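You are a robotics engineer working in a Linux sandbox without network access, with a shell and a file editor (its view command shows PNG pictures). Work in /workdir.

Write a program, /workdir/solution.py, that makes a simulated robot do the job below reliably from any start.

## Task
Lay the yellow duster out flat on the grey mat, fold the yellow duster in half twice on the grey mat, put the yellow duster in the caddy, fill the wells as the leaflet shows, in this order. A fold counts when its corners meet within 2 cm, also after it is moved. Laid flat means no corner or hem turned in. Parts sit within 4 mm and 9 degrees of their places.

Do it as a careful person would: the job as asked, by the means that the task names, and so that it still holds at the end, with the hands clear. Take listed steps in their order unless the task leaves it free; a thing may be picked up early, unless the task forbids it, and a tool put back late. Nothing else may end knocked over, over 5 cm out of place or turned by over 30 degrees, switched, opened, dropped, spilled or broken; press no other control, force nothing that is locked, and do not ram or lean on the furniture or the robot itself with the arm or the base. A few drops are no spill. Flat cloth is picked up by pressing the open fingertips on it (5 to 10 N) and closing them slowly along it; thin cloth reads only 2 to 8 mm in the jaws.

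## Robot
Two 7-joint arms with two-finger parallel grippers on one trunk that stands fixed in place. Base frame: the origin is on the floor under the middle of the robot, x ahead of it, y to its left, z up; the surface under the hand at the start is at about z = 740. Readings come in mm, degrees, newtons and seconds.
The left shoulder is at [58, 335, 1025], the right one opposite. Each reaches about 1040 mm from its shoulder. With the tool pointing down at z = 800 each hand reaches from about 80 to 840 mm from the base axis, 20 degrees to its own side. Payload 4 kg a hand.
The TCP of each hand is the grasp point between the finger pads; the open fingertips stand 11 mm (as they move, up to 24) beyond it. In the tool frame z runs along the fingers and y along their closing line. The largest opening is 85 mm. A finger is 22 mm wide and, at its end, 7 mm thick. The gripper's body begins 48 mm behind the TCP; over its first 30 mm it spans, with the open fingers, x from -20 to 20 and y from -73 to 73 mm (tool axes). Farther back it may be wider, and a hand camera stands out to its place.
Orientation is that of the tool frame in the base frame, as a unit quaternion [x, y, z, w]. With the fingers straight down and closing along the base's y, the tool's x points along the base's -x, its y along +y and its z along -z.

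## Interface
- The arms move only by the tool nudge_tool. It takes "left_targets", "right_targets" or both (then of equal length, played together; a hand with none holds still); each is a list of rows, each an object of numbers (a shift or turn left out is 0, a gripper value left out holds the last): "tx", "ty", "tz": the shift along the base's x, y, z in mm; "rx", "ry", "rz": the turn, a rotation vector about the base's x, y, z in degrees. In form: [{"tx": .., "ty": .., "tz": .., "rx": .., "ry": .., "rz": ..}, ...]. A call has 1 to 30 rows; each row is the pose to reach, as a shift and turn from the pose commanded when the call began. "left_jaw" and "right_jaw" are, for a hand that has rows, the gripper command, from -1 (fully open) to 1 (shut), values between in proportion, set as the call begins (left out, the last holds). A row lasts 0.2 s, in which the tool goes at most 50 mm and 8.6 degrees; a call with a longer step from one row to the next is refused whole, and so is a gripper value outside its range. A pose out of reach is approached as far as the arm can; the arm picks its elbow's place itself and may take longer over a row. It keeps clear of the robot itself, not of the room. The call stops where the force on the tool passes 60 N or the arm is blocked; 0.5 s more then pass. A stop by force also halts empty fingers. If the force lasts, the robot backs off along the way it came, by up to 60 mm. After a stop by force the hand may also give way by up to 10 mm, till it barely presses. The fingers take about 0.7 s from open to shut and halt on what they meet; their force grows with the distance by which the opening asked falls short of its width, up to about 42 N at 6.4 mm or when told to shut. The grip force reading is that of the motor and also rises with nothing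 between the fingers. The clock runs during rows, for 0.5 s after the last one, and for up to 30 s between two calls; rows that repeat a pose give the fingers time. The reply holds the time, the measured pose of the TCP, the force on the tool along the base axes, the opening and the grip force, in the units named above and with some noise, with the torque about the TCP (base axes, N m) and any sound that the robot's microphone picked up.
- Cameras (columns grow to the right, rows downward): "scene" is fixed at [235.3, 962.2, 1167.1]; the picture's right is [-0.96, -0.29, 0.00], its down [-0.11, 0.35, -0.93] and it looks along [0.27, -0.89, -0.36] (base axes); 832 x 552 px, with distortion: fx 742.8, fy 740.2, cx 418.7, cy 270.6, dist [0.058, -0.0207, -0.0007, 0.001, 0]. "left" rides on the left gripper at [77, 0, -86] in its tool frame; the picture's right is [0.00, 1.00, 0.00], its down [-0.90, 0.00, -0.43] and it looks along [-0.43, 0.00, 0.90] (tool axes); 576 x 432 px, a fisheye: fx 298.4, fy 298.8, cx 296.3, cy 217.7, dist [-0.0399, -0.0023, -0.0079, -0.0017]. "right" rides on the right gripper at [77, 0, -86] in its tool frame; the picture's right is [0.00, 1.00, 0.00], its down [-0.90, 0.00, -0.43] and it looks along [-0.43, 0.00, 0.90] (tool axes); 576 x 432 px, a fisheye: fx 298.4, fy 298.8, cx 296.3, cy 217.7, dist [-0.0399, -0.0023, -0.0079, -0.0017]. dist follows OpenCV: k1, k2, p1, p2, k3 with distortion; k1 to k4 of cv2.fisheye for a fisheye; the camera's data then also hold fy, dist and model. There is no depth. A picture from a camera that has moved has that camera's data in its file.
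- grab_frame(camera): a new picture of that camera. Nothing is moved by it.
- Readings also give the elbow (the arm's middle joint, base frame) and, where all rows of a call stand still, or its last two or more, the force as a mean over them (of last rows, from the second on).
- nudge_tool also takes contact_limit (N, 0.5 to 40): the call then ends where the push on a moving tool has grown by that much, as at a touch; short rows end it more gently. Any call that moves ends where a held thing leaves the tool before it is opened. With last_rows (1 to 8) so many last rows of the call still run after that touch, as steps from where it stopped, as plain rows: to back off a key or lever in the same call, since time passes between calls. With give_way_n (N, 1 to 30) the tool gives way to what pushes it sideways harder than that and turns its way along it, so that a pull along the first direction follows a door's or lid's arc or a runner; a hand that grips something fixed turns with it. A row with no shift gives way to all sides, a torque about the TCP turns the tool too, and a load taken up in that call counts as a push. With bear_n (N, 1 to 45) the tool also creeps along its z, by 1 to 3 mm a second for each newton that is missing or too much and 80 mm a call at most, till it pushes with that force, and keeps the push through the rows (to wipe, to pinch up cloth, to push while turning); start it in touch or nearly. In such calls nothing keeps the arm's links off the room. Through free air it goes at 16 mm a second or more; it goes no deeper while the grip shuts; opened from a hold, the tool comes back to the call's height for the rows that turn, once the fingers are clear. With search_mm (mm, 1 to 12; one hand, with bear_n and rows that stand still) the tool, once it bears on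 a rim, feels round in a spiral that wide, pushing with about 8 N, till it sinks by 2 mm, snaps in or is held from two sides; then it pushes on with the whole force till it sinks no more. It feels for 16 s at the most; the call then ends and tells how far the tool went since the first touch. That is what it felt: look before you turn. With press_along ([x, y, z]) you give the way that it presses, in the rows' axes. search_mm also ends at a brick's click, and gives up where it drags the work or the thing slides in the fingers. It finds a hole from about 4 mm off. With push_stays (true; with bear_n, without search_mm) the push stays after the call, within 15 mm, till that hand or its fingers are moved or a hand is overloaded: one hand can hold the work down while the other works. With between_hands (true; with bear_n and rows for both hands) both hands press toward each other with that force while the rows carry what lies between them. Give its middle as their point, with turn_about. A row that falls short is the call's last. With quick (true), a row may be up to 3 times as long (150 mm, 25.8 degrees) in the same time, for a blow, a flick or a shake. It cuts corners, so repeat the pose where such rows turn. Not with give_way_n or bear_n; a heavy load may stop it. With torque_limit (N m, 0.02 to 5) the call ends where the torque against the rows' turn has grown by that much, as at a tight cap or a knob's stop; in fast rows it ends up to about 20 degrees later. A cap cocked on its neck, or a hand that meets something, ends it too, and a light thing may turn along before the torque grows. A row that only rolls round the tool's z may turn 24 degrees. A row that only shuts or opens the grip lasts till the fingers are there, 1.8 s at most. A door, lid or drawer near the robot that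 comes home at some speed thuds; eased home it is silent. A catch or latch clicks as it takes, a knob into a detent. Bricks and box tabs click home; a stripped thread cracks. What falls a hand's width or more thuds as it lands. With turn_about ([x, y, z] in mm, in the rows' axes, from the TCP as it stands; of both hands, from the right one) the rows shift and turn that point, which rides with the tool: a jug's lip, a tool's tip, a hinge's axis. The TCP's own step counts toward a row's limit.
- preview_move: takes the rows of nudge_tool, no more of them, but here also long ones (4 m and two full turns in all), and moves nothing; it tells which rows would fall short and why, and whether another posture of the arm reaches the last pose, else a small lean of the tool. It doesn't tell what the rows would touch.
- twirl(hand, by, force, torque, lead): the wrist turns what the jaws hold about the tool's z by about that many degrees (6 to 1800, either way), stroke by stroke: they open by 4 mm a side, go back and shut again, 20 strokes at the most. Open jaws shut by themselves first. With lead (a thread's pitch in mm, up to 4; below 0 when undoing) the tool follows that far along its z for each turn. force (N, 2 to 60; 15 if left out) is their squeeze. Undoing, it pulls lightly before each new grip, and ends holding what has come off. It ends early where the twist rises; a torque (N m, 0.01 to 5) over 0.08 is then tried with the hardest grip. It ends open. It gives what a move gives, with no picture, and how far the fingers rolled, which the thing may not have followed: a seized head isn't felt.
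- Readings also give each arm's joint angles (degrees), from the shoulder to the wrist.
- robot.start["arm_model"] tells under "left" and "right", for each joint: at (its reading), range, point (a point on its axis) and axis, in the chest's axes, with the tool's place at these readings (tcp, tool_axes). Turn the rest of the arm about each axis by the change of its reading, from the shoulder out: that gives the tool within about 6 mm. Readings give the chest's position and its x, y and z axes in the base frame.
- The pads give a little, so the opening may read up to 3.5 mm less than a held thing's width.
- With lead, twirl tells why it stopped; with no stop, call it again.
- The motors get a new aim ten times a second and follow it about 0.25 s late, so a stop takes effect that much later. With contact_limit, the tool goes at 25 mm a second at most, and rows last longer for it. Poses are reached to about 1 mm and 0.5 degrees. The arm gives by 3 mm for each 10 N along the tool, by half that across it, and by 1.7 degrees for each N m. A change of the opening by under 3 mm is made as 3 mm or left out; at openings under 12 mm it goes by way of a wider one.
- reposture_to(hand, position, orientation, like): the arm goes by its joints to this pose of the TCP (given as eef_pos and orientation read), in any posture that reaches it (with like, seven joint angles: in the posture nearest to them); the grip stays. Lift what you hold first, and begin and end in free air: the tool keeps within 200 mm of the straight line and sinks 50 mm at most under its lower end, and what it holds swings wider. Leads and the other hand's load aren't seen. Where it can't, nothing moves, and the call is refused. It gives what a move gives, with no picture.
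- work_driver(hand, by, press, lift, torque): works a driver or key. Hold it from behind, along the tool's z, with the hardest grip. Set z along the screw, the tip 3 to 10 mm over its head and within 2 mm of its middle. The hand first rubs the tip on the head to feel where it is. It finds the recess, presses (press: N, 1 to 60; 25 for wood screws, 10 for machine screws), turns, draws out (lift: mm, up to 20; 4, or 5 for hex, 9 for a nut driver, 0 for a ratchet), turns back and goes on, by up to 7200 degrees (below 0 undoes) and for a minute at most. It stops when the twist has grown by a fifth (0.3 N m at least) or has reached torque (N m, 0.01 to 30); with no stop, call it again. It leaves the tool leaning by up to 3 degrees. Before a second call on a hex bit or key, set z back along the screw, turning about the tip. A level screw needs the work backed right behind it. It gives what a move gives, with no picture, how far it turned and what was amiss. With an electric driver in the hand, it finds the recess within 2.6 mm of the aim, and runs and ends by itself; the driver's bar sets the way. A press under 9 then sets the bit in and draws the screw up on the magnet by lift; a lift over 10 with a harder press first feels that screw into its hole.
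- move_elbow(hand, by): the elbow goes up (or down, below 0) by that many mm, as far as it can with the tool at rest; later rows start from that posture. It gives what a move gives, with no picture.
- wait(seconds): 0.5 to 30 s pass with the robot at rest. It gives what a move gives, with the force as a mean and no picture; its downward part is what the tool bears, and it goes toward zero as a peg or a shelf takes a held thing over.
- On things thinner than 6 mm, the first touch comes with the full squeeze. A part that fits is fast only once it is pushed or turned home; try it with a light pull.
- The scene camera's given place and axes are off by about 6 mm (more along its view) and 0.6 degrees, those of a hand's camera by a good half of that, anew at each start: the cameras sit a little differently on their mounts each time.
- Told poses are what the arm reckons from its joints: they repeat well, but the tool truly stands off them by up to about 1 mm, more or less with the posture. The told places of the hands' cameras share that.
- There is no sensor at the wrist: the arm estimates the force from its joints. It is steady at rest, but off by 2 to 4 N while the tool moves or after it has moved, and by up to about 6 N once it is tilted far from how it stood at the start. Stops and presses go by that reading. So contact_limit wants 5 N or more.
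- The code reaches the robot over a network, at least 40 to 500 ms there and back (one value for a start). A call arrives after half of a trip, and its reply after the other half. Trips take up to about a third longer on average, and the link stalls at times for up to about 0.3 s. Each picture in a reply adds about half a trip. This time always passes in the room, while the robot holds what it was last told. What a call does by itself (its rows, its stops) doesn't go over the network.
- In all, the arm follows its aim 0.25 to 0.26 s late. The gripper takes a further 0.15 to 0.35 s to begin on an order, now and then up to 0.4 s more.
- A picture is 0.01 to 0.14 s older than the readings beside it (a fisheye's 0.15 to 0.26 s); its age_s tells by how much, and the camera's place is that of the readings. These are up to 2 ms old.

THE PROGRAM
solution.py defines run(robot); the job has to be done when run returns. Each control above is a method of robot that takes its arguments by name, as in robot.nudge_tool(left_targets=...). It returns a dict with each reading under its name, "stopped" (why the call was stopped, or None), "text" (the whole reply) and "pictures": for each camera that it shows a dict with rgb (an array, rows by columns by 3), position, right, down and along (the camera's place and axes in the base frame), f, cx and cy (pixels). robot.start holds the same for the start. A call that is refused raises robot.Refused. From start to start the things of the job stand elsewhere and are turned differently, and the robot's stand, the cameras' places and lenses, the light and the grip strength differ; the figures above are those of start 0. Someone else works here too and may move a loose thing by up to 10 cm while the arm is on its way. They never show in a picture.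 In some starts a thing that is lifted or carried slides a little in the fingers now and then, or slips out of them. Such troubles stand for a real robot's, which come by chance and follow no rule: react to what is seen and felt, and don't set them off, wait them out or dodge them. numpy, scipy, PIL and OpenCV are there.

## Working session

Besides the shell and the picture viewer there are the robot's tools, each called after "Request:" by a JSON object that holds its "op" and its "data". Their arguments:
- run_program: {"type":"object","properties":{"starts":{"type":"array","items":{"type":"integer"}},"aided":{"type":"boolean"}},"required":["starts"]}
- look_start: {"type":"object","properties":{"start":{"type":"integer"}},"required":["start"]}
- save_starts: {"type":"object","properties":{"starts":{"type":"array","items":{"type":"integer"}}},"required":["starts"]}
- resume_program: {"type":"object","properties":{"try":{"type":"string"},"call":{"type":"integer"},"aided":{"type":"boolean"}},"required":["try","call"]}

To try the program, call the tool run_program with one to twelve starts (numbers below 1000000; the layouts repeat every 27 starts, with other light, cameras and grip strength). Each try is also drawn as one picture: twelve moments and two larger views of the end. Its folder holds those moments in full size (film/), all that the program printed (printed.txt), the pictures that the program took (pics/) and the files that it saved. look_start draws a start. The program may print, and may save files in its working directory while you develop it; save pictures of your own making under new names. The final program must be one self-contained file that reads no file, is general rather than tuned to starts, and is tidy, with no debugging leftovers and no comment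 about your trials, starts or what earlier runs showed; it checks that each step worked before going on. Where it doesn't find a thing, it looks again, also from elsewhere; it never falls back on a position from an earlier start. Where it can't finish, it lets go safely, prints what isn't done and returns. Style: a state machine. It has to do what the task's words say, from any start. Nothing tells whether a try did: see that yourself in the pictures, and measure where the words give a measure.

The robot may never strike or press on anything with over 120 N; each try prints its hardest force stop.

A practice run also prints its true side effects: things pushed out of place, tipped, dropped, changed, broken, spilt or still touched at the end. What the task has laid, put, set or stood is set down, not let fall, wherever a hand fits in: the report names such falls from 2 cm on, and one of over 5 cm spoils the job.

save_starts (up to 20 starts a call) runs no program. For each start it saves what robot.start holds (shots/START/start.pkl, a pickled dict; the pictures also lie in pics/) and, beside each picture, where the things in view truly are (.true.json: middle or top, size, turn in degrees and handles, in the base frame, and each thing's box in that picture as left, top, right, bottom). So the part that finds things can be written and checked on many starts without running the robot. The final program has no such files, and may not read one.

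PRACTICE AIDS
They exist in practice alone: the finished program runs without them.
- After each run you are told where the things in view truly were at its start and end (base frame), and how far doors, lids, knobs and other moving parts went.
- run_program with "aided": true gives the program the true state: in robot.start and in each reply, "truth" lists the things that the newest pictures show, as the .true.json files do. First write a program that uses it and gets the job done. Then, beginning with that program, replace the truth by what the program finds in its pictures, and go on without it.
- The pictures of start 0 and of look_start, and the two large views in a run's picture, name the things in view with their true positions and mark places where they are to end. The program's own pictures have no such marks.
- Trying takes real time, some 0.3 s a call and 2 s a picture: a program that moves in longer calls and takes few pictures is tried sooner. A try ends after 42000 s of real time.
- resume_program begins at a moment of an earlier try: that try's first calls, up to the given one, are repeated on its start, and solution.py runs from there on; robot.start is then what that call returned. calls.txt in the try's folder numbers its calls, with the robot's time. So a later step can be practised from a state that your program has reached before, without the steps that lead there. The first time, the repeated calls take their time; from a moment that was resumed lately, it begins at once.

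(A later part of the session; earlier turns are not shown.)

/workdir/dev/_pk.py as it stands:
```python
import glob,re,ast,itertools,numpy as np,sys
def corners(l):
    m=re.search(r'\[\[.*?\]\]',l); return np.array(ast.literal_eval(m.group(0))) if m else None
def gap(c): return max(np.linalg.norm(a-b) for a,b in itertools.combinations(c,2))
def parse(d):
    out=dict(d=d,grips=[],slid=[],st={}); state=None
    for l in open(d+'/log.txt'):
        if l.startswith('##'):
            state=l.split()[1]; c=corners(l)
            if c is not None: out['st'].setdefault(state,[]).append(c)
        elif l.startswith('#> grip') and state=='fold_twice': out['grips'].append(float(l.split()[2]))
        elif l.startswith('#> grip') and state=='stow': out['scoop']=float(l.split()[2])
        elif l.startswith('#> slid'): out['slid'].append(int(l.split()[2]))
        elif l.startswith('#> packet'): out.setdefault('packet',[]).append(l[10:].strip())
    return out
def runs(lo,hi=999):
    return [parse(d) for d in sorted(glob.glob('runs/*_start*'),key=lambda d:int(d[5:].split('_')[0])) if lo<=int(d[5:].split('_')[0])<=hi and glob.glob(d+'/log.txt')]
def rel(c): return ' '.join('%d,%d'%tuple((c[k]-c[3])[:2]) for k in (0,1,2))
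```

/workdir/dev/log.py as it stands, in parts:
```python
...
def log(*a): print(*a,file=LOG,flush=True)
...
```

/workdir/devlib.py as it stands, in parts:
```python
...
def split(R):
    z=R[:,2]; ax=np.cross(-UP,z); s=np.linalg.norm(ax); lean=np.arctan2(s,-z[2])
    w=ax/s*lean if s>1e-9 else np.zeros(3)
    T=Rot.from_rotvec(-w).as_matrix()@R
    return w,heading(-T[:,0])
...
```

View /workdir/runs/135_start789/film.png

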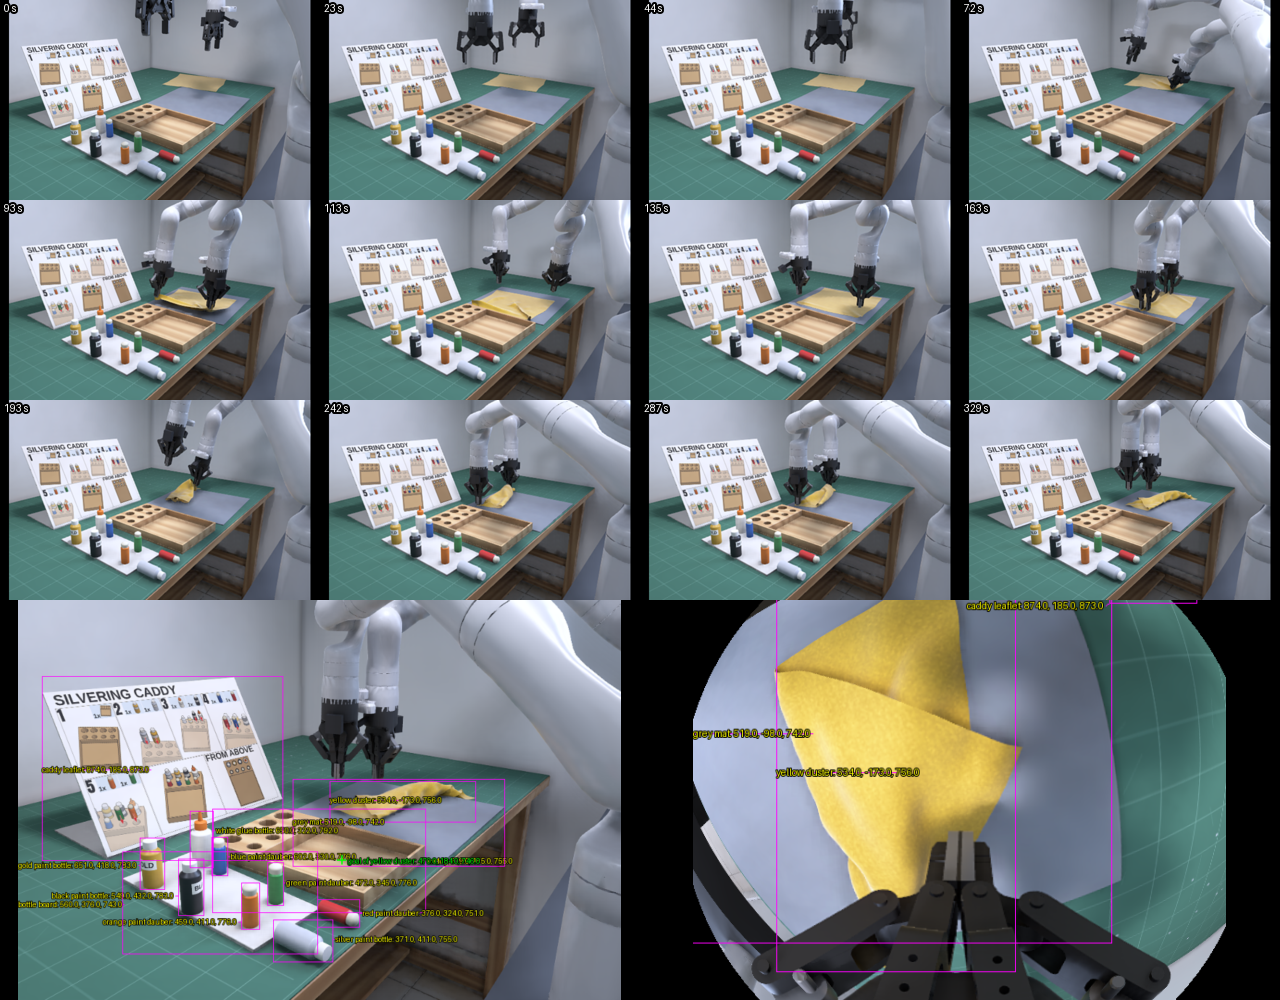

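```bash
cd /workdir && python - <<'E'
exec(open('dev/_pk.py').read())
import collections
n=0; byrun=collections.Counter(); weak=collections.Counter()
for r in runs(114):
    d=r['d']; L=open(d+'/log.txt').read().split('\n'); st=None; last={}
    for i,l in enumerate(L):
        if l.startswith('## '): st=l.split()[1]
        m=re.findall(r'([lr]) p\[.*?\] F\[.*?\] w([\d.]+) g(-?\d+)',l)
        t=re.search(r' t(\d+) ',l)
        for h,w,g in m:
            w=float(w); g=int(g)
            if h in last and last[h][0]>=10.9 and 0.5<w<10.9 and st in('fold_once','lay_flat','stow') and not (st=='stow' and w>8.5):
                run=d[5:8]; byrun[st]+=1
                if g<12:
                    seq=[(float(w2),int(g2)) for l2 in L[i+1:i+9] for h2,w2,g2 in re.findall(r'([lr]) p\[.*?\] F\[.*?\] w([\d.]+) g(-?\d+)',l2) if h2==h]
                    if st!='stow' or seq[0][1]<12: print(d[5:],st,h,(w,g),seq[:7])
            last[h]=(w,g)
print(byrun)
E
for s in 784 787 788; do echo $s; grep "^## lay\|^## fold_once\|^#> \[\|^#> cre" runs/135_start$s/log.txt | cut -c1-110; done
```

```text
114_start433 lay_flat r (4.8, 5) [(4.8, 5), (2.0, 22), (2.0, 22), (2.0, 21), (2.0, 21), (38.0, 0), (38.0, 0)]
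114_start433 fold_once r (2.5, 4) [(2.5, 4), (2.5, 4), (4.8, 0), (2.0, 22), (2.0, 22), (2.0, 22), (2.0, 22)]
114_start418 lay_flat l (2.4, 8) [(2.4, 7), (2.4, 7), (2.4, 7), (4.8, 0), (2.0, 25)]
114_start418 lay_flat r (4.0, 6) [(3.6, 4), (3.2, 3), (2.8, 3), (2.0, 25), (1.6, 25), (1.6, 24), (1.6, 25)]
114_start418 fold_once l (4.8, 3) [(2.0, 24), (2.0, 24), (2.0, 25), (2.0, 25), (2.0, 24), (2.0, 25)]
114_start418 fold_once r (3.6, 4) [(2.0, 25), (2.0, 25), (2.0, 25), (2.0, 24), (2.0, 25), (2.0, 25), (2.0, 25)]
114_start411 fold_once r (4.2, 3) [(1.9, 28), (1.9, 28), (1.9, 27), (1.9, 27), (1.9, 28), (1.9, 28), (1.9, 28)]
114_start414 fold_once l (2.4, 8) [(2.4, 8), (2.4, 8), (4.5, 0), (2.1, 45), (2.1, 44), (2.1, 45)]
114_start414 fold_once r (2.4, 6) [(2.4, 6), (2.4, 5), (2.4, 5), (4.8, 0), (2.1, 45), (2.1, 45), (2.1, 45)]
114_start416 lay_flat l (2.4, 9) [(2.4, 8), (2.4, 9), (2.4, 9), (4.5, 0), (2.1, 45)]
114_start423 fold_once l (2.7, 4) [(2.7, 4), (2.0, 32), (2.0, 32), (2.0, 32), (2.0, 32), (2.0, 32), (2.0, 32)]
114_start408 lay_flat l (2.4, 6) [(2.4, 4), (2.4, 5), (2.4, 5), (4.9, 0), (2.1, 29)]
114_start412 lay_flat l (2.6, 6) [(2.6, 6), (2.3, 5), (2.3, 5), (2.3, 5), (5.0, 0), (2.0, 30)]
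114_start412 lay_flat r (3.6, 11) [(2.3, 8), (2.3, 6), (2.3, 6), (4.3, 0), (2.0, 31), (2.0, 31), (2.0, 30)]
114_start412 fold_once l (3.3, 3) [(2.0, 31), (2.0, 31), (2.0, 31), (2.0, 31), (2.0, 31)]
114_start412 fold_once r (2.3, 9) [(2.3, 8), (2.3, 8), (4.3, 0), (2.0, 31), (2.0, 30), (2.0, 31)]
114_start435 lay_flat r (2.3, 7) [(2.3, 7), (2.3, 8), (2.3, 7), (4.4, 0), (2.1, 34), (2.1, 34), (2.1, 34)]
114_start413 fold_once l (4.1, 4) [(1.9, 25), (1.9, 25), (1.9, 25), (1.9, 25), (1.9, 25), (1.9, 25), (1.9, 25)]
115_start446 lay_flat r (3.6, 7) [(3.6, 7), (3.1, 6), (2.3, 4), (2.3, 3), (4.7, 0), (2.1, 29), (2.1, 29)]
115_start446 fold_once l (0.8, 1) [(0.8, 1), (0.5, 0), (0.5, 0), (4.4, 0), (0.0, 23), (0.0, 24), (45.5, 0)]
115_start446 fold_once l (10.4, 1) [(2.9, 6), (2.9, 5), (2.3, 4), (2.3, 5), (4.7, 0), (2.1, 29), (2.1, 29)]
115_start449 lay_flat l (1.9, 10) [(1.9, 11), (1.9, 11), (1.9, 11), (4.5, 0), (1.9, 36)]
115_start418 lay_flat r (4.0, 7) [(4.0, 6), (3.2, 5), (2.8, 3), (2.4, 3), (4.8, 0), (2.0, 25), (2.0, 25)]
115_start418 fold_once l (2.0, 7) [(2.0, 7), (2.0, 6), (2.0, 6), (4.4, 1), (2.0, 25), (2.0, 25), (2.0, 25)]
115_start418 fold_once r (3.6, 2) [(2.0, 25), (2.0, 25), (2.0, 25), (2.0, 25), (2.0, 25)]
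115_start443 lay_flat l (3.1, 6) [(2.3, 4), (2.3, 5), (2.3, 4), (2.3, 4), (4.7, 0), (2.0, 22)]
115_start443 lay_flat r (3.5, 8) [(3.5, 8), (2.3, 6), (2.3, 5), (2.3, 4), (4.7, 0), (2.0, 22), (2.0, 22)]
115_start443 fold_once l (3.9, 3) [(3.9, 2), (2.0, 22), (2.0, 22), (2.0, 22), (2.0, 22), (2.0, 22), (2.0, 22)]
115_start443 fold_once r (6.6, 3) [(6.2, 3), (2.0, 21), (2.0, 20), (2.0, 20), (2.0, 21), (2.0, 20), (2.0, 20)]
115_start432 lay_flat l (3.2, 6) [(3.2, 6), (2.5, 4), (2.5, 4), (2.5, 4), (4.7, 0), (2.2, 24)]
115_start432 lay_flat r (4.7, 4) [(4.3, 3), (4.3, 4), (4.0, 3), (2.2, 24), (2.2, 24), (2.2, 24), (2.2, 24)]
115_start432 fold_once l (3.6, 3) [(2.2, 24), (2.2, 24), (2.2, 24), (2.2, 24), (2.2, 24), (2.2, 24), (2.2, 24)]
115_start438 lay_flat l (2.4, 9) [(2.4, 9), (2.4, 9), (2.4, 9), (2.4, 9), (4.4, 0), (2.0, 32)]
115_start438 fold_once r (2.4, 7) [(2.4, 7), (2.4, 8), (4.4, 0), (2.0, 32), (2.0, 32), (2.0, 32)]
115_start458 fold_once l (2.7, 6) [(2.4, 5), (2.1, 45), (2.1, 45), (2.1, 46), (2.1, 45), (2.1, 44), (2.1, 45)]
115_start423 lay_flat l (2.7, 6) [(2.7, 5), (2.7, 5), (2.4, 4), (2.4, 3), (2.4, 4), (4.8, 0), (2.0, 32)]
115_start423 lay_flat r (2.7, 10) [(2.4, 9), (2.4, 9), (2.4, 8), (4.4, 0), (2.0, 32), (2.0, 32), (2.0, 32)]
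115_start423 fold_once r (2.4, 6) [(2.4, 5), (2.4, 5), (4.8, 0), (2.0, 32), (2.0, 32), (2.0, 32)]
115_start414 fold_once l (2.1, 9) [(2.1, 8), (2.1, 8), (2.1, 9), (4.5, 0), (1.5, 45), (1.5, 44), (1.5, 45)]
116_start535 lay_flat l (2.3, 9) [(2.3, 8), (2.3, 8), (2.3, 8), (2.3, 8), (4.9, 0), (2.0, 33)]
116_start535 fold_once l (2.3, 3) [(2.0, 33), (2.0, 33), (2.0, 32), (2.0, 32), (2.0, 33), (2.0, 33), (2.0, 33)]
116_start535 fold_once r (2.3, 4) [(2.0, 33), (2.0, 33), (2.0, 33), (2.0, 32), (2.0, 33), (2.0, 33)]
116_start562 lay_flat l (2.4, 10) [(2.4, 10), (2.4, 9), (2.4, 9), (2.4, 9), (4.4, 0), (2.0, 29)]
116_start562 lay_flat r (2.8, 7) [(2.8, 8), (2.8, 7), (2.4, 7), (2.4, 6), (4.8, 0), (2.0, 29), (2.0, 28)]
116_start562 fold_once l (2.4, 6) [(2.4, 6), (2.4, 6), (4.4, 0), (2.0, 28), (2.0, 29), (2.0, 28)]
116_start562 fold_once r (4.0, 3) [(2.0, 29), (2.0, 29), (2.0, 28), (2.0, 29), (2.0, 29)]
116_start516 lay_flat r (2.0, 11) [(2.0, 12), (2.0, 10), (2.0, 11), (4.5, 0), (2.0, 37), (2.0, 37), (2.0, 37)]
116_start516 fold_once l (3.2, 7) [(2.8, 6), (2.5, 5), (5.2, 0), (2.0, 37), (1.5, 37), (1.5, 37), (1.5, 36)]
116_start508 fold_once l (2.2, 9) [(2.2, 9), (2.2, 9), (2.2, 9), (4.4, 0), (1.9, 42), (1.9, 42), (1.9, 42)]
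116_start508 fold_once r (1.9, 6) [(1.9, 6), (1.9, 6), (1.9, 6), (4.4, 0), (1.5, 42), (1.5, 42), (1.5, 42)]
116_start513 fold_once r (3.2, 5) [(2.0, 37), (2.0, 36), (2.0, 37), (2.0, 37), (2.0, 37), (2.0, 37), (2.0, 37)]
116_start557 lay_flat l (2.4, 10) [(2.4, 9), (2.4, 9), (2.4, 8), (2.4, 9), (4.3, 0), (2.0, 26)]
116_start557 lay_flat r (4.1, 9) [(2.4, 5), (2.4, 5), (2.4, 5), (4.8, 0), (2.0, 26), (2.0, 26), (2.0, 26)]
116_start557 fold_once l (3.6, 4) [(2.0, 26), (2.0, 26), (2.0, 26), (2.0, 26), (2.0, 26)]
116_start557 fold_once r (2.4, 8) [(2.4, 8), (2.4, 8), (4.3, 0), (2.0, 26), (2.0, 25), (2.0, 26)]
116_start540 lay_flat l (2.9, 6) [(2.3, 5), (2.3, 4), (2.3, 4), (4.9, 0), (2.0, 40)]
116_start540 fold_once r (2.3, 9) [(2.0, 10), (2.0, 9), (4.3, 0), (2.0, 40), (2.0, 40), (2.0, 40)]
116_start503 lay_flat l (2.5, 8) [(2.5, 8), (2.5, 8), (4.5, 0), (2.0, 32)]
116_start503 lay_flat r (4.0, 6) [(3.2, 5), (2.5, 3), (2.0, 32), (2.0, 32), (2.0, 32), (2.0, 31), (38.0, 0)]
116_start503 fold_once r (3.2, 4) [(2.0, 32), (2.0, 32), (2.0, 32), (2.0, 32), (2.0, 32), (2.0, 32)]
116_start530 lay_flat l (2.5, 5) [(2.5, 5), (2.5, 4), (2.5, 5), (4.8, 0), (2.1, 22)]
116_start530 lay_flat r (4.0, 7) [(2.9, 4), (2.5, 3), (4.8, 0), (2.1, 23), (2.1, 22), (2.1, 23), (2.1, 23)]
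116_start530 fold_once l (2.5, 4) [(2.5, 3), (2.5, 3), (4.8, 0), (2.1, 23), (2.1, 22), (2.1, 23), (2.1, 23)]
116_start530 fold_once r (4.4, 3) [(2.1, 23), (2.1, 23), (2.1, 23), (2.1, 23), (2.1, 23)]
116_start486 lay_flat l (3.2, 4) [(3.2, 4), (2.8, 3), (2.4, 2), (2.4, 2), (2.4, 2), (2.4, 2), (5.2, 0)]
116_start486 lay_flat r (4.1, 7) [(3.6, 7), (2.4, 4), (2.4, 3), (2.4, 4), (4.8, 0), (2.0, 22), (2.0, 23)]
116_start486 fold_once r (2.4, 3) [(2.4, 3), (2.4, 4), (4.8, 0), (2.0, 23), (2.0, 23), (2.0, 23), (2.0, 23)]
116_start489 lay_flat l (2.7, 8) [(2.4, 7), (2.4, 7), (2.4, 6), (2.4, 7), (4.4, 0), (2.0, 39)]
116_start489 lay_flat r (2.0, 11) [(2.0, 11), (2.0, 12), (2.0, 11), (4.4, 0), (2.0, 38), (2.0, 39), (2.0, 39)]
118_start498 lay_flat l (2.3, 9) [(2.3, 4), (2.3, 5), (2.3, 5), (4.8, 0), (2.1, 25)]
118_start590 lay_flat r (3.9, 10) [(2.3, 6), (2.3, 5), (2.3, 6), (4.7, 0), (2.0, 33), (2.0, 32), (2.0, 34)]
118_start552 lay_flat l (2.0, 11) [(2.4, 10), (2.0, 11), (2.0, 11), (4.3, 0), (2.0, 44)]
118_start525 lay_flat l (3.6, 5) [(3.6, 4), (2.9, 3), (2.0, 27)]
118_start525 lay_flat r (2.3, 10) [(2.3, 9), (2.0, 9), (2.0, 10), (4.4, 0), (2.0, 27), (2.0, 27), (2.0, 26)]
118_start606 lay_flat l (2.3, 4) [(2.3, 5), (2.3, 4), (2.3, 4), (4.8, 0), (2.0, 38)]
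118_start536 lay_flat l (2.4, 5) [(2.4, 6), (2.4, 5), (2.4, 6), (4.8, 0), (1.9, 22)]
118_start687 lay_flat l (2.5, 3) [(2.5, 4), (2.5, 4), (4.7, 0), (1.9, 30)]
118_start687 lay_flat r (4.0, 11) [(2.5, 6), (2.5, 6), (2.5, 6), (4.7, 0), (1.9, 29), (1.9, 29), (1.9, 30)]
118_start515 lay_flat r (3.6, 6) [(2.0, 24), (2.0, 24), (2.0, 24), (2.0, 24), (2.0, 24), (2.0, 24), (2.0, 24)]
121_start714 lay_flat l (2.5, 4) [(2.5, 5), (2.5, 4), (2.5, 5), (4.8, 0), (2.1, 26)]
121_start714 lay_flat r (2.5, 8) [(2.5, 8), (2.5, 8), (2.5, 8), (4.4, 0), (2.1, 25), (2.1, 26), (2.1, 26)]
121_start714 fold_once l (2.5, 6) [(2.5, 6), (2.5, 5), (4.8, 0), (2.1, 26), (2.1, 26), (2.1, 26), (2.1, 26)]
121_start706 lay_flat r (2.4, 10) [(2.4, 10), (2.4, 9), (2.0, 9), (2.0, 8), (4.4, 0), (2.0, 35), (2.0, 35)]
121_start706 fold_once l (2.4, 7) [(2.4, 6), (2.4, 6), (2.4, 6), (4.4, 0), (2.0, 35), (2.0, 35)]
121_start724 fold_once l (3.1, 3) [(2.9, 3), (1.9, 21), (1.9, 22), (1.9, 21), (1.9, 21), (1.9, 21), (1.9, 21)]
121_start724 fold_once r (4.3, 2) [(1.9, 21), (1.9, 20), (1.9, 20), (1.9, 21), (1.9, 21), (1.9, 20), (1.9, 21)]
121_start710 lay_flat l (2.5, 10) [(2.5, 10), (2.5, 10), (2.5, 10), (2.5, 9), (2.5, 9), (4.3, 0), (2.2, 41)]
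121_start710 fold_once l (2.5, 4) [(2.5, 5), (2.5, 5), (2.5, 5), (4.7, 0), (1.4, 41), (1.4, 42), (1.4, 42)]
121_start702 lay_flat l (2.5, 6) [(2.5, 7), (2.5, 7), (2.5, 6), (2.5, 6), (4.8, 0), (2.0, 33)]
121_start702 fold_once l (2.5, 4) [(2.5, 5), (2.5, 5), (2.5, 5), (4.8, 0), (2.0, 34), (2.0, 34), (2.0, 33)]
121_start702 fold_once r (2.0, 10) [(2.0, 11), (2.0, 11), (4.5, 0), (2.0, 34), (2.0, 34), (2.0, 34)]
121_start704 lay_flat r (1.9, 9) [(1.9, 8), (1.9, 9), (1.9, 9), (4.6, 0), (1.9, 41), (1.9, 41), (1.9, 41)]
121_start704 lay_flat l (2.3, 10) [(2.3, 9), (2.3, 10), (2.3, 10), (4.6, 0), (1.9, 41)]
121_start704 lay_flat r (2.7, 5) [(2.3, 3), (1.9, 40), (1.9, 42), (1.9, 41), (1.9, 41), (1.9, 41), (1.9, 40)]
121_start704 lay_flat l (2.7, 8) [(2.3, 7), (2.3, 6), (4.9, 0), (1.9, 41)]
121_start704 lay_flat r (1.9, 10) [(1.9, 11), (1.9, 10), (1.9, 10), (4.6, 0), (1.9, 40), (1.9, 40), (1.9, 40)]
121_start704 fold_once l (2.7, 4) [(1.5, 41), (1.5, 41), (1.5, 41), (1.5, 40), (1.5, 41)]
121_start704 fold_once r (2.3, 7) [(2.3, 6), (2.3, 6), (4.6, 0), (1.9, 40), (1.9, 41), (1.9, 41)]
121_start718 lay_flat l (2.9, 6) [(2.9, 6), (2.9, 5), (2.4, 5), (2.4, 4), (4.8, 0), (2.0, 21)]
121_start718 lay_flat r (3.5, 3) [(3.5, 2), (3.5, 2), (2.0, 21), (2.0, 21), (2.0, 21), (2.0, 21), (2.0, 21)]
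121_start718 fold_once r (7.9, 3) [(10.8, 0), (2.0, 21), (2.0, 21), (2.0, 20), (2.0, 20), (2.0, 21)]
121_start718 fold_once l (4.0, 4) [(3.3, 2), (2.0, 21), (2.0, 21), (2.0, 21), (2.0, 21), (2.0, 20), (2.0, 21)]
121_start720 lay_flat l (2.3, 8) [(2.3, 8), (2.3, 9), (2.3, 8), (4.4, 0), (2.1, 27)]
121_start720 lay_flat r (2.8, 8) [(2.8, 7), (2.8, 7), (2.3, 6), (2.3, 6), (4.8, 0), (2.1, 27), (2.1, 27)]
121_start720 fold_once r (2.8, 5) [(2.3, 4), (2.3, 4), (4.8, 0), (2.1, 27), (2.1, 27), (2.1, 27)]
121_start722 lay_flat l (2.6, 4) [(2.3, 4), (2.3, 4), (2.3, 4), (5.0, 0), (2.0, 21)]
121_start722 lay_flat r (5.3, 4) [(5.3, 4), (5.0, 3), (2.0, 20), (2.0, 21), (2.0, 21), (2.0, 21), (2.0, 21)]
121_start722 fold_once l (4.3, 3) [(4.0, 2), (2.0, 21), (2.0, 21), (2.0, 21), (2.0, 21), (2.0, 21), (2.0, 21)]
121_start708 lay_flat l (3.2, 3) [(2.8, 2), (2.4, 2), (2.0, 20)]
121_start708 fold_once r (3.2, 5) [(2.4, 3), (2.4, 3), (4.8, 0), (2.0, 20), (2.0, 20), (2.0, 20), (2.0, 20)]
121_start712 fold_once l (2.5, 10) [(2.0, 10), (2.0, 10), (2.0, 9), (4.5, 0), (2.0, 43), (2.0, 42), (2.0, 43)]
121_start712 fold_once r (2.8, 6) [(2.0, 43), (2.0, 42), (2.0, 43), (2.0, 43)]
125_start732 lay_flat l (2.4, 11) [(2.4, 10), (2.4, 10), (2.4, 10), (1.9, 9), (4.3, 0), (1.9, 44)]
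125_start735 lay_flat l (2.4, 8) [(2.4, 8), (2.4, 7), (2.4, 8), (4.4, 0), (2.0, 27)]
125_start735 lay_flat r (4.8, 7) [(4.4, 7), (3.7, 4), (2.0, 27), (2.0, 27), (2.0, 27), (2.0, 27), (38.1, 0)]
125_start735 fold_once l (4.1, 4) [(2.0, 27), (2.0, 27), (2.0, 26), (2.0, 27), (2.0, 26), (2.0, 26), (2.0, 27)]
125_start735 fold_once r (4.1, 3) [(2.0, 26), (2.0, 27), (2.0, 27), (2.0, 26), (2.0, 26), (2.0, 27)]
125_start724 lay_flat l (2.9, 3) [(2.4, 2), (2.4, 2), (2.4, 3), (2.4, 2), (5.2, 0), (1.9, 21)]
125_start724 lay_flat r (4.0, 9) [(3.6, 8), (3.1, 7), (2.4, 4), (2.4, 5), (4.8, 0), (1.9, 21), (1.9, 20)]
125_start724 fold_once l (4.3, 4) [(4.0, 3), (1.6, 20), (1.6, 21), (1.6, 21), (1.6, 21)]
125_start724 fold_once r (2.9, 5) [(2.4, 3), (2.4, 3), (2.4, 3), (4.8, 0), (1.9, 21), (1.9, 21), (1.9, 21)]
125_start723 fold_once l (2.5, 6) [(2.5, 5), (2.5, 5), (2.5, 6), (4.7, 0), (2.2, 25), (2.2, 25), (2.2, 25)]
125_start723 fold_once r (2.5, 4) [(2.5, 4), (2.5, 3), (2.5, 3), (4.7, 0), (2.2, 25), (2.2, 24), (2.2, 25)]
125_start733 lay_flat l (2.7, 4) [(2.7, 4), (2.4, 4), (2.4, 3), (2.4, 3), (4.8, 0), (2.0, 26)]
125_start733 lay_flat r (3.7, 7) [(2.7, 6), (2.4, 6), (2.4, 5), (4.4, 0), (2.0, 26), (2.0, 26), (2.0, 25)]
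125_start733 fold_once l (2.7, 3) [(2.4, 3), (2.0, 26), (2.0, 25), (2.0, 26), (2.0, 26)]
125_start730 lay_flat r (2.4, 9) [(2.4, 8), (2.4, 8), (2.4, 8), (4.4, 0), (2.0, 28), (2.0, 28), (2.0, 27)]
125_start704 fold_once l (2.3, 9) [(2.3, 9), (2.3, 9), (2.3, 9), (4.6, 0), (1.9, 41), (1.9, 41), (1.9, 41)]
125_start707 fold_once l (3.3, 4) [(2.0, 27), (2.0, 28), (2.0, 28), (2.0, 28), (2.0, 28), (2.0, 28), (2.0, 28)]
125_start731 lay_flat l (2.4, 7) [(2.4, 7), (2.4, 7), (2.4, 6), (4.8, 0), (2.0, 31)]
125_start731 lay_flat r (4.4, 9) [(4.0, 9), (2.8, 5), (2.0, 30), (2.0, 31), (2.0, 31), (2.0, 30), (2.0, 31)]
125_start734 lay_flat r (2.3, 11) [(2.3, 11), (2.0, 11), (2.0, 11), (4.3, 0), (2.0, 42), (2.0, 42), (2.0, 42)]
125_start734 fold_once l (2.0, 11) [(2.0, 11), (2.0, 12), (4.3, 0), (2.0, 42), (2.0, 42), (2.0, 42), (2.0, 42)]
126_start739 lay_flat l (2.4, 8) [(2.4, 8), (2.4, 7), (2.4, 8), (4.3, 0), (1.9, 24)]
126_start739 lay_flat r (3.6, 6) [(3.6, 5), (2.9, 4), (2.4, 3), (2.4, 4), (4.8, 0), (1.9, 24), (1.9, 24)]
126_start739 fold_once r (4.3, 2) [(1.9, 24), (1.9, 23), (1.9, 24)]
126_start739 fold_once l (4.0, 4) [(4.0, 5), (1.9, 24), (1.9, 24), (1.9, 24)]
126_start739 fold_once r (4.3, 3) [(1.9, 23), (1.9, 23), (1.9, 24)]
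126_start739 fold_once l (4.0, 4) [(3.6, 3), (1.9, 24)]
126_start739 fold_once r (2.9, 6) [(2.4, 5), (2.4, 4), (2.4, 4), (4.8, 0), (1.9, 24)]
126_start739 fold_once r (2.4, 9) [(1.9, 8), (1.9, 9), (4.3, 0), (1.9, 23)]
126_start745 lay_flat l (2.4, 6) [(2.4, 5), (2.4, 6), (2.4, 5), (4.8, 0), (2.0, 37)]
126_start745 lay_flat r (3.6, 10) [(2.7, 8), (2.4, 5), (2.4, 6), (4.8, 0), (2.0, 37), (2.0, 37), (2.0, 37)]
126_start745 fold_once l (2.4, 8) [(2.4, 8), (2.4, 8), (2.4, 8), (4.4, 0), (2.0, 37)]
126_start745 fold_once r (2.4, 5) [(2.4, 5), (2.4, 4), (4.8, 0), (2.0, 37)]
126_start745 fold_once l (3.6, 7) [(3.2, 5), (2.0, 36), (2.0, 37)]
126_start745 fold_once r (2.4, 6) [(2.4, 6), (2.4, 5), (4.8, 0), (2.0, 37)]
126_start745 fold_once l (4.1, 5) [(2.0, 36), (2.0, 37), (2.0, 37), (2.0, 37)]
126_start745 fold_once r (2.4, 10) [(2.0, 10), (2.0, 10), (2.0, 10), (4.4, 0), (2.0, 37)]
126_start745 fold_once l (3.2, 4) [(2.0, 37), (2.0, 37), (2.0, 36), (2.0, 37)]
126_start740 lay_flat l (3.2, 4) [(3.2, 4), (2.9, 4), (2.9, 3), (2.3, 3), (4.9, 0), (2.0, 20)]
126_start740 fold_once r (4.9, 2) [(2.0, 20), (2.0, 20), (2.0, 20), (2.0, 20)]
126_start740 fold_once l (2.3, 8) [(2.3, 8), (2.3, 8), (2.3, 8), (4.3, 0), (2.0, 20)]
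< truncated lines 154-203 >
... (4.0, 2), (1.9, 21), (1.9, 22)]
126_start724 fold_once r (3.1, 4) [(2.4, 3), (2.4, 3), (2.4, 2), (4.8, 0), (1.9, 21)]
126_start724 fold_once l (5.2, 3) [(1.9, 21), (1.9, 22), (1.9, 21), (1.9, 21)]
126_start724 fold_once r (4.8, 3) [(1.9, 20), (1.9, 21), (1.9, 21), (1.9, 21)]
126_start741 fold_once l (2.5, 10) [(2.1, 10), (2.1, 10), (2.1, 10), (4.4, 0), (2.1, 40)]
126_start741 fold_once r (2.5, 6) [(2.5, 6), (2.5, 6), (2.5, 6), (4.4, 0), (2.1, 40)]
126_start741 fold_once l (2.5, 7) [(2.5, 7), (2.5, 6), (4.4, 0), (2.1, 40)]
126_start743 fold_once r (4.9, 5) [(1.5, 34), (1.5, 34), (1.5, 34), (1.5, 34)]
126_start743 fold_once l (2.3, 5) [(2.3, 4), (2.3, 4), (2.3, 4), (2.3, 4), (4.9, 0), (1.9, 34)]
126_start743 fold_once r (3.0, 5) [(2.7, 4), (1.9, 34), (1.9, 34)]
126_start743 fold_once l (2.3, 10) [(2.3, 10), (1.9, 10), (1.9, 10), (1.9, 10), (4.6, 0), (1.9, 34)]
126_start743 fold_once l (2.3, 7) [(2.3, 7), (2.3, 7), (2.3, 7), (4.6, 0), (1.9, 34)]
127_start750 lay_flat l (2.4, 9) [(2.4, 8), (2.4, 9), (2.4, 8), (2.4, 9), (4.5, 0), (1.5, 30)]
127_start750 lay_flat r (2.4, 8) [(2.4, 8), (2.1, 9), (2.1, 8), (2.1, 9), (4.5, 0), (2.1, 30), (2.1, 30)]
127_start750 fold_once l (2.4, 10) [(2.4, 10), (2.1, 9), (2.1, 10), (4.5, 0), (2.1, 30), (2.1, 30)]
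127_start748 lay_flat l (3.5, 3) [(3.5, 3), (2.1, 30), (2.1, 31), (2.1, 30)]
127_start748 fold_once l (2.4, 5) [(2.4, 6), (2.4, 6), (2.4, 5), (4.9, 0), (2.1, 31), (2.1, 31)]
127_start748 fold_once r (2.4, 10) [(2.4, 10), (2.1, 10), (2.1, 9), (4.5, 0), (2.1, 31), (2.1, 31)]
127_start754 fold_once l (4.3, 6) [(4.3, 5), (2.2, 38), (2.2, 39), (2.2, 39), (2.2, 39)]
127_start747 lay_flat l (2.4, 8) [(2.4, 8), (2.4, 8), (2.4, 8), (2.4, 8), (2.4, 8), (4.4, 0), (2.0, 32)]
127_start747 fold_once l (2.7, 5) [(2.4, 4), (2.4, 4), (2.4, 4), (4.8, 0), (2.0, 32), (2.0, 32)]
127_start747 fold_once r (3.1, 5) [(2.7, 4), (2.0, 32), (2.0, 31), (2.0, 32)]
127_start752 lay_flat l (2.9, 11) [(2.9, 11), (2.5, 9), (2.5, 10), (4.4, 0), (2.1, 25)]
127_start752 fold_once l (2.5, 11) [(2.1, 10), (2.1, 11), (4.4, 0), (2.1, 25), (2.1, 25)]
127_start752 fold_once r (3.2, 5) [(2.5, 4), (2.5, 3), (4.8, 0), (2.1, 25), (2.1, 25)]
127_start746 lay_flat l (2.7, 5) [(2.7, 5), (2.3, 3), (4.7, 0), (2.0, 27)]
127_start746 fold_once r (5.1, 3) [(2.0, 28), (2.0, 28), (2.0, 29), (2.0, 28), (2.0, 28)]
127_start756 fold_once l (3.1, 7) [(3.1, 7), (2.8, 5), (2.4, 4), (4.9, 0), (2.1, 30), (2.1, 31)]
127_start756 fold_once r (3.1, 3) [(2.1, 31), (2.1, 30), (2.1, 31), (2.1, 31)]
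127_start753 lay_flat r (2.5, 7) [(2.5, 7), (2.5, 6), (2.5, 6), (4.3, 0), (1.9, 37), (1.9, 37), (1.9, 37)]
127_start753 fold_once r (2.5, 7) [(2.5, 6), (2.5, 6), (2.5, 7), (4.7, 0), (1.9, 37), (1.9, 37)]
127_start757 lay_flat l (2.4, 8) [(2.4, 8), (2.4, 8), (2.4, 7), (4.8, 0), (2.0, 43)]
127_start757 fold_once l (3.6, 4) [(3.2, 4), (2.0, 42), (2.0, 43), (2.0, 43), (2.0, 43)]
127_start749 lay_flat r (2.7, 7) [(2.3, 7), (2.3, 5), (2.3, 6), (4.8, 0), (2.1, 27), (2.1, 26), (2.1, 27)]
127_start749 fold_once l (3.1, 4) [(2.7, 3), (2.1, 27), (2.1, 27), (2.1, 27), (2.1, 27)]
127_start749 fold_once r (3.6, 3) [(2.1, 27), (2.1, 27), (2.1, 27), (2.1, 27), (2.1, 27)]
129_start767 fold_once l (3.2, 6) [(2.3, 4), (2.3, 4), (2.3, 3), (4.8, 0), (2.0, 31), (2.0, 30)]
129_start769 lay_flat r (3.6, 9) [(3.1, 9), (2.9, 7), (2.4, 5), (1.9, 5), (4.3, 0), (1.9, 29), (1.9, 29)]
129_start769 fold_once l (3.6, 5) [(1.9, 28), (1.9, 28), (1.9, 29), (1.9, 28)]
129_start769 fold_once r (2.9, 5) [(2.4, 4), (2.4, 4), (2.4, 3), (4.8, 0), (1.9, 29), (1.9, 28)]
129_start760 fold_once r (2.0, 10) [(2.0, 10), (2.0, 10), (2.0, 10), (4.3, 0), (2.0, 45), (2.0, 45)]
129_start758 fold_once l (4.9, 4) [(1.9, 29), (1.9, 29), (1.9, 29), (1.9, 29)]
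129_start758 fold_once r (2.3, 6) [(2.3, 5), (2.3, 5), (2.3, 5), (4.9, 0), (1.9, 28), (1.9, 29)]
129_start765 lay_flat r (3.7, 9) [(3.7, 9), (2.2, 4), (2.2, 4), (4.8, 0), (1.9, 35), (1.9, 35), (1.9, 35)]
129_start765 fold_once l (3.7, 4) [(3.7, 4), (1.9, 35), (1.9, 35), (1.9, 35), (1.9, 34)]
129_start765 fold_once r (3.3, 6) [(3.0, 5), (1.9, 35), (1.9, 35)]
129_start763 fold_once r (2.9, 7) [(2.4, 6), (2.4, 5), (4.8, 0), (1.9, 41), (1.9, 41)]
129_start759 lay_flat l (2.3, 4) [(2.3, 4), (2.3, 4), (4.7, 0), (2.1, 22)]
129_start759 fold_once l (3.9, 4) [(3.6, 2), (2.1, 21), (2.1, 21)]
129_start759 fold_once r (3.1, 4) [(2.3, 2), (2.3, 2), (4.7, 0), (2.1, 21), (2.1, 21)]
129_start768 lay_flat l (2.4, 6) [(2.4, 6), (2.4, 6), (2.4, 5), (4.9, 0), (2.1, 32)]
129_start768 lay_flat r (4.5, 4) [(4.5, 4), (3.8, 4), (2.1, 31), (2.1, 32), (2.1, 32), (2.1, 32), (38.1, 0)]
129_start768 fold_once r (3.5, 3) [(2.1, 32), (2.1, 32), (2.1, 31), (2.1, 32), (2.1, 31)]
129_start761 lay_flat r (2.4, 10) [(2.0, 10), (2.0, 10), (2.0, 10), (4.4, 0), (2.0, 31), (2.0, 31), (2.0, 31)]
129_start761 fold_once l (3.1, 4) [(3.1, 4), (2.0, 31), (2.0, 31), (2.0, 31), (2.0, 30)]
129_start762 lay_flat l (2.4, 9) [(2.4, 10), (2.4, 9), (2.4, 9), (2.4, 10), (4.4, 0), (2.0, 30)]
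129_start762 lay_flat r (4.4, 5) [(4.4, 5), (4.1, 4), (2.0, 30), (2.0, 30), (2.0, 30), (2.0, 30), (38.1, 0)]
129_start762 fold_once l (4.4, 4) [(4.4, 4), (2.0, 30), (2.0, 30), (2.0, 30), (2.0, 30)]
129_start762 fold_once r (4.4, 4) [(2.0, 30), (2.0, 30), (2.0, 30), (2.0, 30), (2.0, 30)]
130_start780 lay_flat l (2.9, 7) [(2.9, 7), (2.4, 5), (2.4, 5), (4.8, 0), (1.9, 32)]
130_start780 fold_once l (2.4, 9) [(2.4, 9), (2.4, 9), (2.4, 9), (4.5, 0), (1.9, 32), (1.9, 32)]
130_start780 fold_once r (4.0, 4) [(1.9, 32), (1.9, 32), (1.9, 32), (1.9, 32)]
130_start771 lay_flat l (4.0, 9) [(3.5, 7), (1.9, 39)]
130_start781 lay_flat l (2.3, 9) [(2.3, 9), (2.0, 8), (4.3, 0), (2.0, 32)]
130_start781 lay_flat r (2.3, 10) [(2.3, 10), (2.0, 10), (2.0, 11), (4.3, 0), (2.0, 32), (2.0, 32), (2.0, 31)]
130_start781 fold_once l (4.3, 4) [(4.3, 4), (2.0, 32), (2.0, 32), (2.0, 32), (2.0, 31)]
130_start777 lay_flat l (2.7, 6) [(2.7, 5), (2.3, 5), (2.3, 4), (2.3, 4), (4.9, 0), (1.9, 27)]
130_start777 lay_flat r (3.0, 10) [(3.0, 10), (2.7, 9), (2.3, 8), (4.9, 0), (1.9, 27), (1.9, 27), (1.9, 28)]
130_start777 fold_once l (2.3, 4) [(2.3, 4), (2.3, 4), (2.3, 3), (4.9, 0), (1.9, 28), (1.9, 28)]
130_start770 lay_flat l (3.2, 4) [(3.2, 4), (2.8, 3), (2.8, 3), (2.5, 2), (4.8, 0), (2.0, 22)]
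130_start770 lay_flat r (4.5, 4) [(4.0, 3), (4.0, 3), (4.0, 3), (2.0, 22), (2.0, 22), (2.0, 22), (2.0, 22)]
130_start770 fold_once l (4.5, 4) [(4.0, 4), (3.2, 2), (2.0, 22), (2.0, 22)]
130_start770 fold_once r (3.2, 6) [(2.8, 5), (2.5, 4), (2.5, 3), (4.8, 0), (2.0, 22)]
130_start779 lay_flat r (2.3, 8) [(2.3, 8), (2.3, 7), (2.3, 7), (4.4, 0), (2.1, 35), (2.1, 36), (2.1, 35)]
130_start779 fold_once r (2.3, 9) [(2.3, 9), (2.3, 9), (4.4, 0), (2.1, 36), (2.1, 36)]
130_start776 fold_once r (2.5, 6) [(2.2, 6), (2.2, 6), (2.2, 6), (4.3, 0), (1.4, 39), (1.4, 39)]
130_start772 lay_flat l (2.9, 5) [(2.9, 5), (2.9, 5), (2.3, 5), (2.3, 4), (4.8, 0), (2.0, 23)]
130_start772 lay_flat r (4.4, 6) [(4.4, 7), (4.0, 5), (2.0, 23), (2.0, 23), (2.0, 23), (2.0, 22), (38.0, 0)]
130_start772 fold_once r (2.9, 5) [(2.3, 4), (2.3, 4), (4.8, 0), (2.0, 23), (2.0, 23)]
130_start773 lay_flat l (2.3, 8) [(2.3, 8), (2.3, 8), (2.3, 8), (2.3, 8), (2.3, 8), (4.4, 0), (2.1, 33)]
130_start773 fold_once l (3.9, 5) [(3.6, 4), (2.1, 34), (2.1, 34), (2.1, 34), (2.1, 34)]
130_start778 lay_flat l (2.4, 9) [(2.4, 10), (2.4, 8), (2.4, 9), (2.4, 9), (4.5, 0), (2.1, 44)]
130_start775 lay_flat l (2.2, 9) [(2.2, 9), (2.2, 9), (2.2, 9), (4.4, 0), (1.9, 31)]
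130_start775 lay_flat r (4.4, 8) [(4.4, 8), (3.0, 3), (1.9, 31), (1.9, 30), (1.9, 31), (1.9, 30), (38.1, 0)]
130_start775 fold_once l (4.4, 4) [(1.9, 31), (1.9, 30), (1.9, 31), (1.9, 31)]
130_start775 fold_once r (2.2, 9) [(1.9, 10), (1.9, 10), (1.9, 10), (4.4, 0), (1.9, 31), (1.9, 31)]
130_start774 fold_once l (2.4, 5) [(2.4, 5), (2.4, 4), (2.4, 4), (4.8, 0), (1.9, 42), (1.9, 43)]
135_start792 lay_flat l (2.4, 9) [(2.4, 9), (2.4, 9), (2.4, 9), (2.4, 9), (2.4, 9), (4.5, 0), (2.1, 41)]
135_start786 lay_flat l (2.6, 10) [(2.6, 9), (1.9, 9), (2.6, 9), (4.5, 0), (1.9, 39)]
135_start786 lay_flat r (3.8, 6) [(3.2, 4), (1.9, 38), (1.9, 39), (1.9, 39), (1.9, 38), (38.1, 0), (38.1, 0)]
135_start786 fold_once l (2.6, 9) [(2.6, 8), (2.6, 8), (2.6, 8), (4.5, 0), (1.9, 39), (1.9, 39)]
135_start786 fold_once r (2.9, 4) [(1.9, 38), (1.9, 38), (1.9, 39)]
135_start784 lay_flat l (2.7, 9) [(2.7, 9), (2.4, 6), (2.4, 6), (4.9, 0), (1.9, 43)]
135_start784 lay_flat r (2.4, 10) [(1.9, 9), (1.9, 10), (1.9, 9), (4.3, 0), (1.9, 43), (1.9, 42), (1.9, 42)]
135_start784 lay_flat r (2.4, 7) [(2.4, 6), (2.4, 6), (2.4, 7), (4.3, 0), (1.9, 43), (1.9, 43), (1.9, 43)]
135_start784 fold_once r (2.7, 6) [(2.4, 6), (2.4, 5), (2.4, 5), (4.9, 0), (1.9, 43), (1.9, 42)]
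135_start784 fold_once r (2.4, 9) [(2.4, 9), (1.9, 9), (4.3, 0), (1.9, 43), (1.9, 43)]
135_start791 lay_flat l (3.1, 7) [(3.1, 7), (2.3, 4), (2.3, 5), (2.3, 5), (4.8, 0), (2.1, 26)]
135_start791 lay_flat r (4.0, 7) [(3.6, 6), (3.1, 5), (2.3, 4), (2.3, 3), (4.8, 0), (2.1, 26), (2.1, 27)]
135_start791 fold_once r (2.3, 6) [(2.3, 5), (2.3, 5), (2.3, 5), (2.3, 5), (4.8, 0), (2.1, 27)]
135_start790 lay_flat r (2.3, 9) [(2.3, 9), (2.3, 8), (2.0, 9), (4.3, 0), (2.0, 35), (2.0, 35), (2.0, 35)]
135_start790 fold_once l (2.3, 8) [(2.3, 8), (2.3, 7), (2.3, 8), (4.3, 0), (2.0, 34)]
135_start790 fold_once r (2.3, 9) [(2.3, 8), (2.3, 9), (2.3, 9), (4.3, 0), (2.0, 34)]
135_start789 lay_flat l (2.4, 4) [(2.4, 6), (2.4, 5), (2.4, 4), (4.8, 0), (1.9, 29)]
135_start789 fold_once l (6.7, 7) [(6.7, 6), (6.4, 5), (6.1, 3), (6.1, 4), (5.6, 4), (5.6, 3)]
135_start783 fold_once l (2.9, 5) [(2.9, 4), (2.2, 40), (2.2, 40), (2.2, 40), (2.2, 40)]
135_start783 fold_once r (3.2, 6) [(2.9, 5), (2.2, 40), (2.2, 40), (2.2, 40), (2.2, 40)]
135_start785 fold_once l (4.0, 4) [(2.0, 39), (2.0, 38), (2.0, 38), (2.0, 39), (2.0, 39)]
135_start787 lay_flat l (3.5, 5) [(3.1, 4), (3.1, 4), (3.1, 3), (2.1, 26), (2.1, 26), (2.1, 26)]
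135_start787 lay_flat r (2.8, 11) [(2.8, 11), (2.4, 11), (2.4, 11), (2.4, 10), (2.1, 10), (4.5, 0), (2.1, 26)]
135_start787 fold_once r (3.1, 7) [(3.1, 6), (2.8, 5), (2.4, 4), (2.4, 5), (4.9, 0), (1.8, 26)]
135_start787 fold_once l (2.4, 5) [(2.4, 6), (2.4, 5), (2.4, 5), (2.4, 6), (4.9, 0), (2.1, 26)]
135_start782 fold_once l (4.4, 4) [(2.0, 43), (2.0, 43), (2.0, 43), (2.0, 43), (2.0, 43)]
135_start793 lay_flat l (2.5, 9) [(2.5, 10), (2.5, 10), (2.2, 10), (2.2, 10), (4.3, 0), (2.2, 24)]
135_start793 fold_once l (4.0, 3) [(2.2, 24), (2.2, 24), (2.2, 23), (2.2, 24), (2.2, 24)]
135_start793 fold_once r (4.3, 3) [(2.2, 24), (2.2, 23), (2.2, 24), (2.2, 24)]
135_start788 lay_flat l (4.0, 7) [(3.6, 7), (2.3, 3), (2.3, 4), (5.0, 0), (2.0, 31)]
135_start788 lay_flat l (3.3, 7) [(2.6, 7), (2.3, 5), (5.0, 0), (2.0, 31)]
135_start788 fold_once l (2.6, 4) [(2.6, 3), (2.0, 31), (2.0, 31), (2.0, 31), (2.0, 30)]
135_start788 fold_once r (2.6, 4) [(2.0, 30), (2.0, 31), (2.0, 31), (2.0, 31), (2.0, 31)]
Counter({'fold_once': 344, 'lay_flat': 288, 'stow': 12})
784
## lay_flat 13 [[392, -374, -3], [267, -99, -2], [-12, -219, -3], [113, -481, -20]] top 2 open 1.00
#> [271. 282. 263. 270.] [12.  7.  5.  3.] 0.766
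#> [275. 293. 292. 278.] [12. 11.  8.  6.] 0.834
#> [295. 292. 290. 259.] [9. 3. 4. 5.] 0.865
#> [286. 294. 292. 256.] [14.  2.  3.  5.] 0.85
#> [299. 301. 293. 266.] [13.  5.  2.  7.] 0.878
#> [297. 294. 288. 259.] [11.  5.  5.  6.] 0.858
#> [298. 301. 290. 270.] [12.  3.  1.  6.] 0.886
## lay_flat 118 [[151, -155, 1], [151, 145, 7], [-151, 145, 3], [-103, -138, 1]] top 18 open 0.96
#> [272. 298. 292. 281.] [13. 32. 31.  4.] 0.792
#> [267. 298. 294. 283.] [10.  4.  6.  6.] 0.869
#> [293. 290. 288. 278.] [10.  2.  8.  5.] 0.875
#> [288. 293. 287. 274.] [13.  1.  6.  6.] 0.872
#> [299. 298. 292. 275.] [14.  5. -1.  6.] 0.897
#> [293. 297. 288. 278.] [14.  4.  0.  5.] 0.893
#> [297. 296. 293. 279.] [12.  4.  2.  6.] 0.896
## lay_flat 223 [[133, -165, 1], [138, 134, 6], [-158, 143, 5], [-133, -149, 1]] top 14 open 0.97
#> [272. 296. 294. 282.] [15. 22. 16.  3.] 0.785
#> [272. 292. 294. 285.] [9. 7. 5. 5.] 0.848
#> [293. 285. 289. 273.] [9. 1. 4. 7.] 0.87
#> [290. 294. 275. 276.] [10. -0. 11.  4.] 0.871
#> [297. 299. 293. 282.] [13.  4.  2.  6.] 0.899
#> [293. 298. 294. 290.] [13.  3.  5.  8.] 0.906
#> [294. 297. 292. 290.] [13.  3.  6.  7.] 0.904
## lay_flat 327 [[148, -152, 1], [142, 143, 7], [-156, 144, 3], [-140, -137, 1]] top 15 open 0.99
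#> [272. 294. 293. 297.] [15. 24. 16.  2.] 0.82
#> [297. 296. 297. 299.] [12.  4.  5.  7.] 0.932
#> [299. 299. 298. 296.] [13.  6.  2.  7.] 0.937
## fold_once 382 [[157, -151, 1], [149, 147, 7], [-152, 147, 5], [-142, -152, 1]] top 7 open 1.00
#> crease [  2.5 -33. ] 1.9 1.9
#> [297. 262. 297. 259.] [11. 12.  0.  8.] 0.828
#> [299. 281. 298. 283.] [12.  5.  0.  6.] 0.897
#> [299. 297. 297. 297.] [12.  4.  2.  5.] 0.94
## fold_once 442 [[152, -153, 1], [147, 146, 7], [-150, 149, 5], [-147, -152, 1]] top 9 open 1.00
#> crease [ 7.5 -9.5] 1.9 1.9
787
## lay_flat 22 [[358, -498, -3], [366, -195, -2], [63, -183, -3], [54, -484, -3]] top -2 open 1.00
#> [268. 298. 298. 303.] [12. 22. 17.  6.] 0.838
#> [299. 296. 301. 300.] [8. 5. 4. 9.] 0.947
#> [300. 302. 300. 301.] [11.  4.  3.  8.] 0.955
## fold_once 85 [[160, -152, 1], [152, 150, 4], [-150, 147, 5], [-143, -154, 1]] top 5 open 1.00
#> crease [ -3. -25.] 2.1 1.8
#> [300. 262. 300. 230.] [ 7.  3.  1. 32.] 0.788
#> [287. 260. 298. 301.] [14. 36.  5.  2.] 0.857
#> [300. 298. 297. 298.] [11.  4.  3.  8.] 0.938
## fold_once 142 [[157, -149, 1], [151, 152, 4], [-149, 149, 3], [-143, -149, 1]] top 7 open 1.00
#> crease [ 4. -3.] 2.1 2.1
788
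## lay_flat 20 [[318, -430, -3], [251, -135, -2], [-46, -197, -3], [20, -489, -7]] top 2 open 1.00
#> [271. 279. 257. 305.] [13. 12.  2. -1.] 0.824
#> [298. 302. 287. 301.] [10.  3.  5.  4.] 0.947
#> [300. 299. 285. 301.] [10.  5.  3.  3.] 0.949
#> [297. 301. 283. 301.] [10.  3.  3.  2.] 0.947
#> [298. 300. 281. 300.] [9. 4. 3. 3.] 0.946
#> [297. 300. 284. 298.] [10.  4.  3.  3.] 0.944
#> [296. 300. 297. 284.] [10.  3.  2.  6.] 0.939
## lay_flat 107 [[153, -156, 1], [147, 143, 2], [-154, 138, 4], [-131, -144, 1]] top 5 open 1.00
#> [274. 301. 293. 279.] [11. 22. 16.  6.] 0.786
#> [274. 294. 275. 293.] [10. 10. 13.  5.] 0.848
#> [295. 300. 267. 305.] [10.  3.  7.  2.] 0.928
#> [298. 298. 265. 299.] [7. 4. 4. 4.] 0.926
#> [300. 303. 298. 285.] [13.  4.  1.  6.] 0.941
#> [299. 301. 298. 282.] [11.  4.  1.  7.] 0.939
#> [300. 303. 282. 303.] [11.  4.  3.  4.] 0.947
## lay_flat 201 [[155, -155, 1], [150, 145, 7], [-152, 143, 4], [-134, -142, 1]] top 7 open 1.00
#> [273. 299. 293. 288.] [12. 19. 17.  5.] 0.809
#> [271. 299. 286. 302.] [11.  4.  9.  3.] 0.884
#> [294. 296. 301. 300.] [10.  2.  3.  9.] 0.94
#> [296. 297. 299. 300.] [11.  3.  4.  8.] 0.943
#> [296. 303. 300. 299.] [13.  2.  3.  8.] 0.948
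## fold_once 276 [[161, -150, 1], [151, 147, 7], [-149, 144, 5], [-140, -156, 1]] top 7 open 1.00
#> crease [ 7. -7.] 2.0 2.0
```

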